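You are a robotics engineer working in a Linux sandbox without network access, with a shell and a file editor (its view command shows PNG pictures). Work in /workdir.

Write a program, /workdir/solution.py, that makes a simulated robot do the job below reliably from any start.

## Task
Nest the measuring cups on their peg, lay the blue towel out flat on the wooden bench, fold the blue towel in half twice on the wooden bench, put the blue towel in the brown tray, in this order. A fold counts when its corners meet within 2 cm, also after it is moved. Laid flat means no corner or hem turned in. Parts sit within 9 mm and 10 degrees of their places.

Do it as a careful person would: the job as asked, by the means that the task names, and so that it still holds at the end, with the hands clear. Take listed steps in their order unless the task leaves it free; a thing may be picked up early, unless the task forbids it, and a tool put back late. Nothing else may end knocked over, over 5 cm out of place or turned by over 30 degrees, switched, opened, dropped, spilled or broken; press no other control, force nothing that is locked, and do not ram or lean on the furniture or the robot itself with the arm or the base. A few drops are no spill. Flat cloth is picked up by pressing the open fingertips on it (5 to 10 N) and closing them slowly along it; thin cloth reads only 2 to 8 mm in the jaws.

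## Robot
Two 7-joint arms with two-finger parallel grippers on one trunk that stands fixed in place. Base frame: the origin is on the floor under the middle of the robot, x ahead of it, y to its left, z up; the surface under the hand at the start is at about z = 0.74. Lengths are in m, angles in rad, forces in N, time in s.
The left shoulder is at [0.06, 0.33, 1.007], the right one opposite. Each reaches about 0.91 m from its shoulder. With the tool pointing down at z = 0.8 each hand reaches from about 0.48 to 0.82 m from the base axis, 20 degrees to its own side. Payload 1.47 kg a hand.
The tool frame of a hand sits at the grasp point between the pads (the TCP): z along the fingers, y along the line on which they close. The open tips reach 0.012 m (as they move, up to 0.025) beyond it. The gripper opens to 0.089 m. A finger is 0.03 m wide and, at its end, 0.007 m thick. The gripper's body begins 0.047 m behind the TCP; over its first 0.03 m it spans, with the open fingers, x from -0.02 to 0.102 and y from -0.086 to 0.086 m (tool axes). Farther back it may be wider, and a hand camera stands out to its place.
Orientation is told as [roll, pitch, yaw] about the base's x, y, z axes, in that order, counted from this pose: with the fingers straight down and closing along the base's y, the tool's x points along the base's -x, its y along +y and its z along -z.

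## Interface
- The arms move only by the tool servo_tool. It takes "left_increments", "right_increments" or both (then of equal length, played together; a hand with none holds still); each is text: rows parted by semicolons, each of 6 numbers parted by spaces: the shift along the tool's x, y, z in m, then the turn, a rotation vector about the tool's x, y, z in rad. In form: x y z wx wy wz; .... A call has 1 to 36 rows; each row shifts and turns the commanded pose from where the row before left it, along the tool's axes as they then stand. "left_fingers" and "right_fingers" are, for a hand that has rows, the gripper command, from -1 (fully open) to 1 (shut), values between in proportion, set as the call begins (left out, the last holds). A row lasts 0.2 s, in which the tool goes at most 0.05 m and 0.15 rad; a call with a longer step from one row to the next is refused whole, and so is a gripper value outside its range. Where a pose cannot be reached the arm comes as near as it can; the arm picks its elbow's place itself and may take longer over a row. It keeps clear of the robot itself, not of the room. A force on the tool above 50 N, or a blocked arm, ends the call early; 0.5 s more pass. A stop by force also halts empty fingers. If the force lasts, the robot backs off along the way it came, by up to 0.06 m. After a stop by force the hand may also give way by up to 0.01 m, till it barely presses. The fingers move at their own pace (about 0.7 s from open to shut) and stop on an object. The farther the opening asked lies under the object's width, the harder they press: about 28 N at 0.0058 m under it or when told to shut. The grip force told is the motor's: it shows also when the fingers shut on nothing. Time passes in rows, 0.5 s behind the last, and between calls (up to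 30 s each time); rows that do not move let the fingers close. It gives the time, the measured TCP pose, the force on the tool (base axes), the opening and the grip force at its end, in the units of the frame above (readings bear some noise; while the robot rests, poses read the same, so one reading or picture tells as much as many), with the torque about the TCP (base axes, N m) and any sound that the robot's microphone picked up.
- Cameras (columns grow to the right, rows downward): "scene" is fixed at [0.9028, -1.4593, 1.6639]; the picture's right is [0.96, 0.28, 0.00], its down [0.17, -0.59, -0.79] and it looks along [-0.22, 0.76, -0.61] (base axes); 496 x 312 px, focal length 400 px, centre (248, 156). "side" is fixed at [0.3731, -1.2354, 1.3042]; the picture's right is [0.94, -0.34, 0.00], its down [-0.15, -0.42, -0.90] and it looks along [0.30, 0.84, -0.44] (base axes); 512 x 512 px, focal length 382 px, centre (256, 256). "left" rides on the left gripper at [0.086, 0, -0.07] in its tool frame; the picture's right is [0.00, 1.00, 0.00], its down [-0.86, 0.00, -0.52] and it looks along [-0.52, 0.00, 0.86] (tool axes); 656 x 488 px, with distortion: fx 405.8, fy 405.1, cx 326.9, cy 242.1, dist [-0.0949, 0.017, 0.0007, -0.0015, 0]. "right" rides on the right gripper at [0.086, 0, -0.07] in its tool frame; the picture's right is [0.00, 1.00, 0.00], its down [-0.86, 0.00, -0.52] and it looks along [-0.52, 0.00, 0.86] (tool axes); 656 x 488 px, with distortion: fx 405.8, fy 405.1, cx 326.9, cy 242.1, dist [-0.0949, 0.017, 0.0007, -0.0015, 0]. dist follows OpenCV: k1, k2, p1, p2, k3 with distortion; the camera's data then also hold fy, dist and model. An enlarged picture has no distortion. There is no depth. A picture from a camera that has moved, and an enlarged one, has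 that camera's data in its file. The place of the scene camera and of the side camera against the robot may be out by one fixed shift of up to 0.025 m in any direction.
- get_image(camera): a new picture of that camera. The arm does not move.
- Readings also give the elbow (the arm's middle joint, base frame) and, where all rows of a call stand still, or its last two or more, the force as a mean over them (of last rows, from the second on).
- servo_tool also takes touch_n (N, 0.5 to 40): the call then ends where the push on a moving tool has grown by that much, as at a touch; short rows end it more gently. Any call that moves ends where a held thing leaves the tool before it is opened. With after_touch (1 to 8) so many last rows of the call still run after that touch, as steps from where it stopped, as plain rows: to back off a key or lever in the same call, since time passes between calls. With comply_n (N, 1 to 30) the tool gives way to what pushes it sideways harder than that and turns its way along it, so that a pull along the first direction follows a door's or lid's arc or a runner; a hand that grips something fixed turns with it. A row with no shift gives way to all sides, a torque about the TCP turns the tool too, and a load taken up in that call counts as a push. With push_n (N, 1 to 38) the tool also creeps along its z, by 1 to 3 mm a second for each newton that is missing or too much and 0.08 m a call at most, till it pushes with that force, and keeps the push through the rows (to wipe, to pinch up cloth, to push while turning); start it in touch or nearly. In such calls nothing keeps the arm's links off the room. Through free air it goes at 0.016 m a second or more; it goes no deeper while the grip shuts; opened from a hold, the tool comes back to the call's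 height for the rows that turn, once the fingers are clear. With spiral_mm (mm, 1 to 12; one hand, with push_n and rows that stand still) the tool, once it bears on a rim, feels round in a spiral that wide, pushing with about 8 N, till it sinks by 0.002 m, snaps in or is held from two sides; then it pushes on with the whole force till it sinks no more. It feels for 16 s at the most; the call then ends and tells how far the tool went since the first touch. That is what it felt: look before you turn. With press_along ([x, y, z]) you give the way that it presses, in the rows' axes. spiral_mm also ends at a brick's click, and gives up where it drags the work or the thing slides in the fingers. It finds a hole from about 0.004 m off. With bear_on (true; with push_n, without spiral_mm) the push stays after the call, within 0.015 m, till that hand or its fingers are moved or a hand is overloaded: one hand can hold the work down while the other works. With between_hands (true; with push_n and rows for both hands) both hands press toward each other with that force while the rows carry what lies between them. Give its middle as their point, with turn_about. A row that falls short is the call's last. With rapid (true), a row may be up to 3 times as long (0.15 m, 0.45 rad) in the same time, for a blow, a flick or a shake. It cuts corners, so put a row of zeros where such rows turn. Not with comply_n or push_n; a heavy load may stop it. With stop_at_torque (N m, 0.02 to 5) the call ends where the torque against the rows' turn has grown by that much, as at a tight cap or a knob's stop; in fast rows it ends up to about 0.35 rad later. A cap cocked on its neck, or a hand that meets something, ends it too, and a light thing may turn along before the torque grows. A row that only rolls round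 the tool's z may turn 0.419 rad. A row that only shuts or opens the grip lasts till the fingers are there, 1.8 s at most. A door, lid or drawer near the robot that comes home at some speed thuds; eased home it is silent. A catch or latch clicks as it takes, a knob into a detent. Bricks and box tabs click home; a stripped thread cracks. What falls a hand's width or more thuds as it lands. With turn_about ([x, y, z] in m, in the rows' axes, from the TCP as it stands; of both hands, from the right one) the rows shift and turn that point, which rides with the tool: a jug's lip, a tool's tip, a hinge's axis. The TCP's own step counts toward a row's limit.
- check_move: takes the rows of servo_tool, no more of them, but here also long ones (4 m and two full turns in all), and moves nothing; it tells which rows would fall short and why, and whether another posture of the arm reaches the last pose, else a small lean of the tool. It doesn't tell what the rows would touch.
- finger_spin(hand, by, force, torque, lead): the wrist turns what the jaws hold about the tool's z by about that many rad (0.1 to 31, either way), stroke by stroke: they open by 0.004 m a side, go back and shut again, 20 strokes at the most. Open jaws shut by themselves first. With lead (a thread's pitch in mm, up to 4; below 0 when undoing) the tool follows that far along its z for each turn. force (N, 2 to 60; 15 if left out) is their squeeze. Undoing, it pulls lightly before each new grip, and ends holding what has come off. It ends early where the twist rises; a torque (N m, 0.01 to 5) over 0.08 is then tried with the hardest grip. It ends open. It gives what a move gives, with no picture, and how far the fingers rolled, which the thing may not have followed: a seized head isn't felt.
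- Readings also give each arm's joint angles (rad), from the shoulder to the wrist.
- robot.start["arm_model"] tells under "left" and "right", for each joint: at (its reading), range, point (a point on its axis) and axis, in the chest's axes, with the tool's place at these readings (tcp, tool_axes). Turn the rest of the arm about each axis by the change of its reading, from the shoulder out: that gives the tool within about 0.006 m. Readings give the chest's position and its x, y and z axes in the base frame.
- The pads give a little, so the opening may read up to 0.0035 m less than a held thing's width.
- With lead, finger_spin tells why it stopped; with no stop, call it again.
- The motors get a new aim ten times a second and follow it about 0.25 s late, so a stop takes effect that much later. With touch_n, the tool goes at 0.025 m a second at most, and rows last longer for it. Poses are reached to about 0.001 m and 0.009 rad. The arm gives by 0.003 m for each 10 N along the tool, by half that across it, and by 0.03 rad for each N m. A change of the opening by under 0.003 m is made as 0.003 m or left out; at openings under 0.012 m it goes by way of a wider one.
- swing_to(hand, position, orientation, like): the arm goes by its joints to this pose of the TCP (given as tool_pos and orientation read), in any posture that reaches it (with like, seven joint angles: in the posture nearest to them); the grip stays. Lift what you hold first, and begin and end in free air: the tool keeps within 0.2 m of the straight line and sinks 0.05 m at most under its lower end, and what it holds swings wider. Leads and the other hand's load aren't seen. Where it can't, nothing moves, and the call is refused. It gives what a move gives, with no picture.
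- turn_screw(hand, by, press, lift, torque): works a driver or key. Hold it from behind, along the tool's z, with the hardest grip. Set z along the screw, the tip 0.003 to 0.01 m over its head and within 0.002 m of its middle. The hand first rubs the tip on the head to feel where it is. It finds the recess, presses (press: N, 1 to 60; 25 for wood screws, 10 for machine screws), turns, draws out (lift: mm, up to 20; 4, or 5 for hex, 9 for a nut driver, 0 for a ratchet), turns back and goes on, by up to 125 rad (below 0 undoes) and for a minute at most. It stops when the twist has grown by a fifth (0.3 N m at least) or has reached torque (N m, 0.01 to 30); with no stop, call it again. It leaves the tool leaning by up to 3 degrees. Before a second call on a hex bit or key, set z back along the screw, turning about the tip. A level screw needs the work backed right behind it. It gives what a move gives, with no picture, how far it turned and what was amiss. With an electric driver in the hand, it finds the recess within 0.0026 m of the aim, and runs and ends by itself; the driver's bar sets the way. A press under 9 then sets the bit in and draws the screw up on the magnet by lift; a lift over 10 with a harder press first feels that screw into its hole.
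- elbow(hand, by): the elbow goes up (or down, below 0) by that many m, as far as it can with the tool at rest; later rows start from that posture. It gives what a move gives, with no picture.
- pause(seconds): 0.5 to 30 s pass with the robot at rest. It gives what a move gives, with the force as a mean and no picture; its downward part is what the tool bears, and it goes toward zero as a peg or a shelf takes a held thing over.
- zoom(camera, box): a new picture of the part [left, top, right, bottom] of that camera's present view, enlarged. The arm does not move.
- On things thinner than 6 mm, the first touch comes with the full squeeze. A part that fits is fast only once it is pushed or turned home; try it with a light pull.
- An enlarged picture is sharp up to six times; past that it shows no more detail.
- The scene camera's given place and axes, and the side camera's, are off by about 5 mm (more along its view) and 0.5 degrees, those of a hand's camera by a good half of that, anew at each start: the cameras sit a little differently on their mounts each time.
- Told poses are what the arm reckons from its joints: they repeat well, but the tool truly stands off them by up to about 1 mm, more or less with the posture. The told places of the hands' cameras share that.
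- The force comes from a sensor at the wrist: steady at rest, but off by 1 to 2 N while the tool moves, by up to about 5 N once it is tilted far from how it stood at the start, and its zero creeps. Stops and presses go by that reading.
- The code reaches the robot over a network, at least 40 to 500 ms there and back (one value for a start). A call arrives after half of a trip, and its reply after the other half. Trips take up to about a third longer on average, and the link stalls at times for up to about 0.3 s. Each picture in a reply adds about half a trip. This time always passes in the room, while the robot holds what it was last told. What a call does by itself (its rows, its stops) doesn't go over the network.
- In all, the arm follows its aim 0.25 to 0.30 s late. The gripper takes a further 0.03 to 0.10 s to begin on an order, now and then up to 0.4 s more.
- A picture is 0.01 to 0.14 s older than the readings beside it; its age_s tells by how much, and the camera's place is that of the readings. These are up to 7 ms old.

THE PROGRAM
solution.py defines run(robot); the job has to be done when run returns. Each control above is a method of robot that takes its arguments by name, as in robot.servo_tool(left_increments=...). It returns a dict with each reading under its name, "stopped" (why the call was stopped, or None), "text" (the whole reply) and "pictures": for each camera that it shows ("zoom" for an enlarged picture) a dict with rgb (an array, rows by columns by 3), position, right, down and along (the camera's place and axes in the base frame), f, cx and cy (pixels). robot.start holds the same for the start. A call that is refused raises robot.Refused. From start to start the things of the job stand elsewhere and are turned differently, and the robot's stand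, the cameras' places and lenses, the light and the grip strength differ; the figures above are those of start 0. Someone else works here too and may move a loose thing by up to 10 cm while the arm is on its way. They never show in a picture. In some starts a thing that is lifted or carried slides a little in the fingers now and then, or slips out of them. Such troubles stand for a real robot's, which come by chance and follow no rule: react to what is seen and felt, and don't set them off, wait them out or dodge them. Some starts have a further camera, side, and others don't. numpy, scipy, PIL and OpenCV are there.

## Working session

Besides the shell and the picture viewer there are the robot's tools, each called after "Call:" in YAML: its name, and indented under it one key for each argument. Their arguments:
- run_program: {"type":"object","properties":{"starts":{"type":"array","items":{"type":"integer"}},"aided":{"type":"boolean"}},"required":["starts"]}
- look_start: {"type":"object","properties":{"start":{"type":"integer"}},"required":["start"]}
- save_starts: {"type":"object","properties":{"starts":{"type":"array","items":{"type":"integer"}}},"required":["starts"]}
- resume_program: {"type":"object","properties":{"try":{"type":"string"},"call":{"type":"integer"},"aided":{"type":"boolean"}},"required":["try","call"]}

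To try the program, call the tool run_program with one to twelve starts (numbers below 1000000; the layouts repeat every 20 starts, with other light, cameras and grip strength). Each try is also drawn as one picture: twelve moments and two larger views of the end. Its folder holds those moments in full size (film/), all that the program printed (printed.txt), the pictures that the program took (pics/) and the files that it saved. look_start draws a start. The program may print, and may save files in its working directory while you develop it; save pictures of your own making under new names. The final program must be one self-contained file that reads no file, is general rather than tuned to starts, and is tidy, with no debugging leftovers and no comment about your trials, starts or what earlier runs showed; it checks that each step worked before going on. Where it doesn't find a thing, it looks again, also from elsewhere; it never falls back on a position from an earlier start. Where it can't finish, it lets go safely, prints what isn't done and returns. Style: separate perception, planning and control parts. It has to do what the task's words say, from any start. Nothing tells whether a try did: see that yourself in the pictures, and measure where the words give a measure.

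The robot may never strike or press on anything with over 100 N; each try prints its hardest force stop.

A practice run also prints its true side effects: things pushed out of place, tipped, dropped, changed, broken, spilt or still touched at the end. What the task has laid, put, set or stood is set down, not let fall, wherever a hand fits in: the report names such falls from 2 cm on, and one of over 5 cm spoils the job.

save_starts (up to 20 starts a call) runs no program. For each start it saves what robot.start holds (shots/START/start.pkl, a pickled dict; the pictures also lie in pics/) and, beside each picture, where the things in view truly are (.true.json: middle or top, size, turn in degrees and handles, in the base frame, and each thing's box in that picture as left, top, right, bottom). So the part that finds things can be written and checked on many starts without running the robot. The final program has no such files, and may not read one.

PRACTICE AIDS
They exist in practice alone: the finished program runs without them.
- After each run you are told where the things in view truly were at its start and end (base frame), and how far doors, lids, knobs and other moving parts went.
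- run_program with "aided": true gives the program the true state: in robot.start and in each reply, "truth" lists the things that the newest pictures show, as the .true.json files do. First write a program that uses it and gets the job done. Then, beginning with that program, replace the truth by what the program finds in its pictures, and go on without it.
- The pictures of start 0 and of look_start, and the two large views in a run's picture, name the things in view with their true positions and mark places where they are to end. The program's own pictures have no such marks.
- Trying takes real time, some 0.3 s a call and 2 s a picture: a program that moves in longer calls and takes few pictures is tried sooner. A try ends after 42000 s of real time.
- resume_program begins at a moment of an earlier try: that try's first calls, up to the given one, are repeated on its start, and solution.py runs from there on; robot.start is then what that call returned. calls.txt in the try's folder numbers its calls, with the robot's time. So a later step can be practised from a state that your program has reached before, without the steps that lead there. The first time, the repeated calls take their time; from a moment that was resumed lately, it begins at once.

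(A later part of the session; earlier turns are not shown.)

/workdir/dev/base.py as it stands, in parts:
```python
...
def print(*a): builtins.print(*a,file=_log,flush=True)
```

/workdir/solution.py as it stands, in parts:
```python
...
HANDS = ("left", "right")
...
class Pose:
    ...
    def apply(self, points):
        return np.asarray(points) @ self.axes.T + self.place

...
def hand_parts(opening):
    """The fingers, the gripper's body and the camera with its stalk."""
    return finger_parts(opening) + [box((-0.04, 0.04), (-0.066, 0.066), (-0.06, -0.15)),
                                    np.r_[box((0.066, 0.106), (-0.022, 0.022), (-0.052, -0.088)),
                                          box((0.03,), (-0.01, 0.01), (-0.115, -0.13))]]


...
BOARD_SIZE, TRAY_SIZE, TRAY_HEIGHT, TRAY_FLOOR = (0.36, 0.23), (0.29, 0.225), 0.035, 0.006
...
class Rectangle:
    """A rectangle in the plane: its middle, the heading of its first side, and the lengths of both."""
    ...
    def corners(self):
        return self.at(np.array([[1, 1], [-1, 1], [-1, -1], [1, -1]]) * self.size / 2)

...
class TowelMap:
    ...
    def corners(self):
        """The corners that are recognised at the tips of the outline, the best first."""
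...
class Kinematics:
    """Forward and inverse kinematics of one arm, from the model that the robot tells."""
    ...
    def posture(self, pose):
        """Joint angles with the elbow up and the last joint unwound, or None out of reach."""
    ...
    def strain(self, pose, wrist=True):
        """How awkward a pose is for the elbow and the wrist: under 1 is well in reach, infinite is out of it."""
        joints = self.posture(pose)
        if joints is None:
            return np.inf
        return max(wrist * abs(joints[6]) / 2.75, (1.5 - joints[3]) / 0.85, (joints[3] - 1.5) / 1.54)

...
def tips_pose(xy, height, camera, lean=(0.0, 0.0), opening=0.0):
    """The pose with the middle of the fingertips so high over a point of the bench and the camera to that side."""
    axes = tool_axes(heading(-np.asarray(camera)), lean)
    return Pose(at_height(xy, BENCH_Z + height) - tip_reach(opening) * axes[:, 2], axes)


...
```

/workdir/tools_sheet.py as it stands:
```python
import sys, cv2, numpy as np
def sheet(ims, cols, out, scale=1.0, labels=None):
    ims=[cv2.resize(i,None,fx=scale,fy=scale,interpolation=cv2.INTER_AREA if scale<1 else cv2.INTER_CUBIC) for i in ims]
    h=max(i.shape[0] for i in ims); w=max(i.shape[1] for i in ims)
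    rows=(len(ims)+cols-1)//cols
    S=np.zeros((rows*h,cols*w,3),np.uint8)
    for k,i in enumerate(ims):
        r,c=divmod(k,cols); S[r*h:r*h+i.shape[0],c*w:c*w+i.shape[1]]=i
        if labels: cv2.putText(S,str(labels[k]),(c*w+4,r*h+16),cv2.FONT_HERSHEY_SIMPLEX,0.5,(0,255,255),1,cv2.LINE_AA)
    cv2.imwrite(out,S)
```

```bash
cd /workdir; grep -h "push_n=6 left_fin=1.0" runs/034_start*/log.txt | grep -o "op0[0-9.]*/[0-9]*" | awk -F/ '{print ($2>20?"hard":"soft")}' | sort | uniq -c; grep -h "push_n=8 left_fin=1.0 right_fi=1.0\|push_n=8 right_fi=1.0 left_fin=1.0" runs/034_start*/log.txt | grep -o "op0[0-9.]*/[0-9]*" | sort | awk -F/ '{k=$1; a[k]=a[k]" "$2} END{for(k in a) print k, a[k]}' | sort | cut -c1-200 | head -50; grep -h -B3 "left the tool" runs/034_start*/log.txt | grep -o "^#[0-9]* t=[0-9.]* w=[0-9]* servo\[[0-9]*\]\|op0[0-9.]*/[0-9]*\|the held.*\|[a-z ]*left the tool.*" | tr '\n' ' ' | sed 's/#/\n#/g' | head -70
```

```text
    103 hard
    173 soft
op0.0000  1 1 17 22 23 3
op0.0008  2
op0.0012  2 23
op0.0015  20 28
op0.0019  10 10 28 8
op0.0020  28 5
op0.0021  28 28 28
op0.0022  10 13 6 7
op0.0023  11 21 22 23 23 28 28 28 4 6 9 9
op0.0024  10 10 11 12 28 28 28 28 28 28 28 4 6 6 7 8 8 9 9
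op0.0025  10 10 12 20 21 28 4 6 6 9
op0.0026  10 11 11 12 13 13 28 3 5 5 6 6 7 8 8
op0.0027  10 10 10 10 10 11 11 11 11 11 12 12 12 12 28 5 5 6 6 6 8 8 8 8 8 8 8 9
op0.0028  10 10 11 11 28 5 5 5 6 6 6 6 7 7 7 8 8 9
op0.0029  10 10 10 12 12 13 22 22 3 3 4 4 4 5 6 6 6 6 7 7 7 8 8 8 9
op0.0030  10 11 12 13 2 24 5 6 6 7
op0.0031  28 3 5 6
op0.0032  10 10 10 10 10 23 23 27 27 28 28 3 4 4 4 4 4 5 5 5 6 6 6 6 6 6 7 8 8 9
op0.0033  10 28 28 4 7
op0.0034  24 24
op0.0035  4 9
op0.0036  10 28 28 28 28 28 28 3 3 3 4 5 6 6 7 7 7 7 8 8 8
op0.0037  10 10 11 28 5 7 9
op0.0039  28 28
op0.0040  2 2 20 28 28 4 6 7 9
op0.0041  23 28 7
op0.0042  24 24 24 6 8 8
op0.0043  5 6 8
op0.0044  28 28 28 28 6 7 8
op0.0047  2 4
op0.0048  18 28 28 7
op0.0049  14 5
op0.0052  17 5
op0.0055  13 17 17
op0.0056  11 17 3
op0.0060  10 13
op0.0064  21
op0.0065  15 16 17 19
op0.0067  18 19
op0.0068  10 14 14 16 25
op0.0069  8
op0.0070  25
op0.0072  17 5
op0.0073  17
op0.0076  23
op0.0077  26
op0.0080  25
op0.0083  27
op0.0085  14 28
op0.0088  28

#133 t=256.8 w=22 servo[24] op0.0027/6 op0.0020/3 
#134 t=258.6 w=7 servo[4] op0.0027/6 op0.0000/23  the held thing left the tool; the commanded pose is now the measured one  
#90 t=190.2 w=2 servo[6] op0.0418/0 
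#91 t=192.3 w=2 servo[1] op0.0201/22 
#92 t=194.0 w=2 servo[7] op0.0112/0  the held thing left the tool; the commanded pose is now the measured one  
#128 t=245.1 w=31 servo[4] op0.0026/12 op0.0020/5 
#129 t=245.8 w=4 servo[1] op0.0026/12 op0.0020/5 
#130 t=248.9 w=14 servo[15] op0.0026/12 op0.0003/0  the held thing left the tool; the commanded pose is now the measured one  
#18 t=26.3 w=2 servo[6] op0.0415/0 
#19 t=28.0 w=2 servo[1] op0.0200/23 
#20 t=29.3 w=1 servo[8] op0.0116/0  the held thing left the tool; the commanded pose is now the measured one  
#49 t=77.9 w=2 servo[6] op0.0423/0 
#50 t=79.1 w=1 servo[1] op0.0200/18 
#51 t=81.5 w=3 servo[9] op0.0113/0  the held thing left the tool; the commanded pose is now the measured one  
#83 t=129.3 w=2 servo[6] op0.0415/0 
#84 t=131.0 w=2 servo[1] op0.0200/23 
#85 t=132.8 w=2 servo[13] op0.0119/0  the held thing left the tool; the commanded pose is now the measured one  
#319 t=672.6 w=16 servo[25] op0.0000/19 op0.0020/23  the held thing left the tool; the commanded pose is now the measured one  
#367 t=795.4 w=3 servo[1] op0.0020/3 op0.0023/22 
#368 t=799.0 w=14 servo[14] op0.0020/3 op0.0023/23 
#369 t=801.0 w=7 servo[7] op0.0009/0 op0.0023/22  the held thing left the tool; the commanded pose is now the measured one  
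#135 t=275.3 w=26 servo[25] op0.0011/28 op0.0022/12 
#136 t=276.9 w=7 servo[4] op0.0000/22 op0.0030/12  the held thing left the tool; the commanded pose is now the measured one  
#185 t=384.4 w=21 servo[22] op0.0025/2 op0.0029/6 
#186 t=386.4 w=9 servo[4] op0.0000/16 op0.0029/7  the held thing left the tool; the commanded pose is now the measured one  
#187 t=387.1 w=4 servo[2] op0.0000/16 op0.0029/6  the held thing left the tool; the commanded pose is now the measured one  
#329 t=752.1 w=2 servo[5] op0.0460/0 op0.0460/0 
#330 t=753.5 w=4 servo[4] op0.0467/1 op0.0467/2 
#331 t=759.6 w=28 servo[4] op0.0072/5 op0.0000/3 
#332 t=760.5 w=4 servo[1] op0.0025/20 op0.0000/0  the held thing left the tool; the commanded pose is now the measured one  
#163 t=332.6 w=3 servo[5] op0.0460/0 op0.0464/0 
#164 t=334.6 w=8 servo[4] op0.0468/2 op0.0460/1 
#165 t=340.9 w=32 servo[4] op0.0000/1 op0.0024/28 
#166 t=342.0 w=5 servo[1] op0.0000/0 op0.0024/28  the held thing left the tool; the commanded pose is now the measured one  
#286 t=665.0 w=2 servo[5] op0.0456/0 op0.0456/0 
#287 t=666.5 w=6 servo[4] op0.0464/1 op0.0464/1 
#288 t=672.7 w=32 servo[4] op0.0032/10 op0.0000/17 
#289 t=673.8 w=5 servo[1] op0.0028/9 op0.0000/16  the held thing left the tool; the commanded pose is now the measured one  
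```

```bash
cd /workdir; cat dev/offline.py | head -40; cat > tmp/k1.py <<'E'
import os,pickle,json
os.chdir('/workdir/tmp'); exec(open('/workdir/solution.py').read())
st=pickle.load(open('/workdir/shots/1/start.pkl','rb')); M={h:Kinematics(st,h) for h in HANDS}
print(M['right'].limits.T)
for s in range(20):
    t={x['name']:x for x in json.load(open(f'/workdir/shots/{s}/pics/000_scene.true.json'))['things']}
    b=t['wooden bench']; tr=t['linen tray']; c=t['cup board']; te=t['teal measuring cup']
    T=Rectangle(tr['top'],np.radians(tr['yaw']+90),TRAY_SIZE); B=Rectangle(c['centre'],np.radians(c['yaw']+90),BOARD_SIZE)
    a=T.corners()[T.corners()[:,1].argmax()]; bb=B.corners()[B.corners()[:,1].argmin()]
    print(s,'edge',b['top'][0]-.39,'tray',a,'board',bb,'width %.3f'%(bb[1]-a[1]),'leftmost centre %.3f'%(bb[1]-0.168-0.02),'teal',te['centre'][:2],te['yaw'], 'traymin x %.3f boardmin x %.3f'%(T.corners()[:,0].min(),B.corners()[:,0].min()))
for y in (-0.2,-0.25,-0.3):
  for h in (0.02,0.12):
    for lean in (0.35,0.6):
        for cam in (1,-1):
            p=tips_pose((0.19,y),h,(0,cam),(-lean,0)); j=M['right'].posture(p)
            print(y,h,lean,cam,None if j is None else np.round(j,2),'%.2f'%M['right'].strain(p), 'gap to column %.3f'%min(np.linalg.norm(q[:2]-[0.06,-0.33]) for q in p.apply(np.concatenate(hand_parts(0.035)))))
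E
python3 tmp/k1.py
```

```text
import sys; sys.path.insert(0,"/workdir")
from tools_sheet import sheet
import json, glob, pickle
np.set_printoptions(precision=3, suppress=True, linewidth=200)
def load_pic(f):
    d=json.load(open(f[:-4]+'.json')); d['rgb']=cv2.imread(f)[:,:,::-1].copy(); return d
def ortho(v,x0=0.2,x1=0.9,y0=-0.5,y1=0.25,res=0.001,z=0.741):
    X,Y=np.meshgrid(np.arange(x0,x1,res),np.arange(y0,y1,res),indexing='ij')
    uv=v.project(np.stack([X,Y,np.full_like(X,z)],-1)).astype(np.float32)
    return cv2.remap(v.rgb,uv[...,0],uv[...,1],cv2.INTER_CUBIC)
[[-3.054 -2.025 -3.054 -0.052 -3.054 -1.658 -3.054]
 [ 3.054  2.059  3.054  3.159  3.054  3.107  3.054]]
0 edge 0.275 tray [ 0.595 -0.415] board [0.713 0.114] width 0.529 leftmost centre -0.074 teal [0.438, 0.175] -91.0 traymin x 0.310 boardmin x 0.353
1 edge 0.275 tray [ 0.343 -0.276] board [0.65  0.175] width 0.451 leftmost centre -0.013 teal [0.376, 0.245] -93.0 traymin x 0.292 boardmin x 0.290
2 edge 0.22499999999999998 tray [ 0.287 -0.296] board [0.261 0.129] width 0.425 leftmost centre -0.059 teal [0.344, 0.186] -90.0 traymin x 0.272 boardmin x 0.261
3 edge 0.275 tray [ 0.369 -0.235] board [0.305 0.15 ] width 0.385 leftmost centre -0.038 teal [0.407, 0.136] -15.0 traymin x 0.299 boardmin x 0.305
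4 edge 0.22499999999999998 tray [ 0.521 -0.283] board [0.631 0.152] width 0.435 leftmost centre -0.036 teal [0.352, 0.195] -29.0 traymin x 0.236 boardmin x 0.273
5 edge 0.22499999999999998 tray [ 0.252 -0.317] board [0.637 0.21 ] width 0.527 leftmost centre 0.022 teal [0.367, 0.225] -28.0 traymin x 0.248 boardmin x 0.279
6 edge 0.22499999999999998 tray [ 0.569 -0.318] board [0.271 0.202] width 0.519 leftmost centre 0.014 teal [0.335, 0.226] -100.0 traymin x 0.279 boardmin x 0.263
7 edge 0.22499999999999998 tray [ 0.291 -0.353] board [0.267 0.127] width 0.480 leftmost centre -0.061 teal [0.349, 0.186] -88.0 traymin x 0.287 boardmin x 0.259
8 edge 0.275 tray [ 0.324 -0.321] board [0.661 0.183] width 0.504 leftmost centre -0.005 teal [0.386, 0.244] -91.0 traymin x 0.305 boardmin x 0.301
9 edge 0.22499999999999998 tray [ 0.528 -0.263] board [0.626 0.144] width 0.407 leftmost centre -0.044 teal [0.313, 0.208] -72.0 traymin x 0.243 boardmin x 0.266
10 edge 0.22499999999999998 tray [ 0.546 -0.313] board [0.263 0.158] width 0.471 leftmost centre -0.030 teal [0.348, 0.191] 13.0 traymin x 0.261 boardmin x 0.255
11 edge 0.275 tray [ 0.569 -0.211] board [0.651 0.158] width 0.369 leftmost centre -0.030 teal [0.38, 0.239] -95.0 traymin x 0.298 boardmin x 0.293
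12 edge 0.22499999999999998 tray [ 0.549 -0.362] board [0.27  0.182] width 0.544 leftmost centre -0.006 teal [0.353, 0.239] -90.0 traymin x 0.261 boardmin x 0.270
13 edge 0.22499999999999998 tray [ 0.532 -0.325] board [0.286 0.122] width 0.447 leftmost centre -0.066 teal [0.373, 0.189] -83.0 traymin x 0.243 boardmin x 0.258
14 edge 0.22499999999999998 tray [ 0.509 -0.186] board [0.299 0.278] width 0.464 leftmost centre 0.090 teal [0.343, 0.305] -72.0 traymin x 0.246 boardmin x 0.279
15 edge 0.22499999999999998 tray [ 0.522 -0.245] board [0.301 0.209] width 0.454 leftmost centre 0.021 teal [0.371, 0.283] -77.0 traymin x 0.237 boardmin x 0.250
16 edge 0.22499999999999998 tray [ 0.293 -0.299] board [0.309 0.138] width 0.437 leftmost centre -0.050 teal [0.387, 0.201] -85.0 traymin x 0.250 boardmin x 0.289
17 edge 0.22499999999999998 tray [ 0.321 -0.286] board [0.278 0.171] width 0.457 leftmost centre -0.017 teal [0.36, 0.23] -88.0 traymin x 0.259 boardmin x 0.270
18 edge 0.22499999999999998 tray [ 0.552 -0.278] board [0.255 0.15 ] width 0.428 leftmost centre -0.038 teal [0.338, 0.207] -90.0 traymin x 0.269 boardmin x 0.255
19 edge 0.275 tray [ 0.365 -0.289] board [0.318 0.17 ] width 0.459 leftmost centre -0.018 teal [0.388, 0.235] -119.0 traymin x 0.295 boardmin x 0.302
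-0.2 0.02 0.35 1 [ 0.57 -0.35  0.    2.97  0.26  0.83 -1.2 ] 0.95 gap to column 0.133
-0.2 0.02 0.35 -1 [ 0.57 -0.35  0.    2.97  0.26  0.83  1.94] 0.95 gap to column 0.133
-0.2 0.02 0.6 1 [ 0.44 -0.07  0.02  2.76  0.3   1.02 -1.34] 0.82 gap to column 0.154
-0.2 0.02 0.6 -1 [ 0.44 -0.07  0.02  2.76  0.3   1.02  1.8 ] 0.82 gap to column 0.154
-0.2 0.12 0.35 1 [ 0.54 -0.67  0.    2.84  0.19  1.28 -1.11] 0.87 gap to column 0.133
-0.2 0.12 0.35 -1 [ 0.54 -0.67  0.    2.84  0.19  1.28  2.03] 0.87 gap to column 0.133
-0.2 0.12 0.6 1 [ 0.43 -0.37  0.01  2.68  0.25  1.4  -1.25] 0.76 gap to column 0.154
-0.2 0.12 0.6 -1 [ 0.43 -0.37  0.01  2.68  0.25  1.4   1.89] 0.76 gap to column 0.154
-0.25 0.02 0.35 1 [ 0.37 -0.45  0.    3.04  0.16  0.89 -1.32] 1.00 gap to column 0.106
-0.25 0.02 0.35 -1 [ 0.37 -0.45  0.    3.04  0.16  0.89  1.82] 1.00 gap to column 0.106
-0.25 0.02 0.6 1 [ 0.29 -0.13  0.01  2.82  0.2   1.03 -1.42] 0.86 gap to column 0.125
-0.25 0.02 0.6 -1 [ 0.29 -0.13  0.01  2.82  0.2   1.03  1.72] 0.86 gap to column 0.125
-0.25 0.12 0.35 1 [ 0.35 -0.77 -0.    2.89  0.12  1.36 -1.26] 0.90 gap to column 0.106
-0.25 0.12 0.35 -1 [ 0.35 -0.77 -0.    2.89  0.12  1.36  1.88] 0.90 gap to column 0.106
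-0.25 0.12 0.6 1 [ 0.27 -0.44  0.    2.72  0.16  1.44 -1.36] 0.80 gap to column 0.125
-0.25 0.12 0.6 -1 [ 0.27 -0.44  0.    2.72  0.16  1.44  1.78] 0.80 gap to column 0.125
-0.3 0.02 0.35 1 [ 0.15 -0.51  0.    3.07  0.06  0.92 -1.47] 1.02 gap to column 0.095
-0.3 0.02 0.35 -1 [ 0.15 -0.51  0.    3.07  0.06  0.92  1.67] 1.02 gap to column 0.095
-0.3 0.02 0.6 1 [ 0.11 -0.16  0.    2.85  0.08  1.04 -1.51] 0.88 gap to column 0.110
-0.3 0.02 0.6 -1 [ 0.11 -0.16  0.    2.85  0.08  1.04  1.63] 0.88 gap to column 0.110
-0.3 0.12 0.35 1 [ 0.14 -0.84 -0.    2.92  0.05  1.41 -1.45] 0.92 gap to column 0.095
-0.3 0.12 0.35 -1 [ 0.14 -0.84 -0.    2.92  0.05  1.41  1.69] 0.92 gap to column 0.095
-0.3 0.12 0.6 1 [ 0.11 -0.48  0.    2.75  0.06  1.47 -1.49] 0.81 gap to column 0.110
-0.3 0.12 0.6 -1 [ 0.11 -0.48  0.    2.75  0.06  1.47  1.65] 0.81 gap to column 0.110
```

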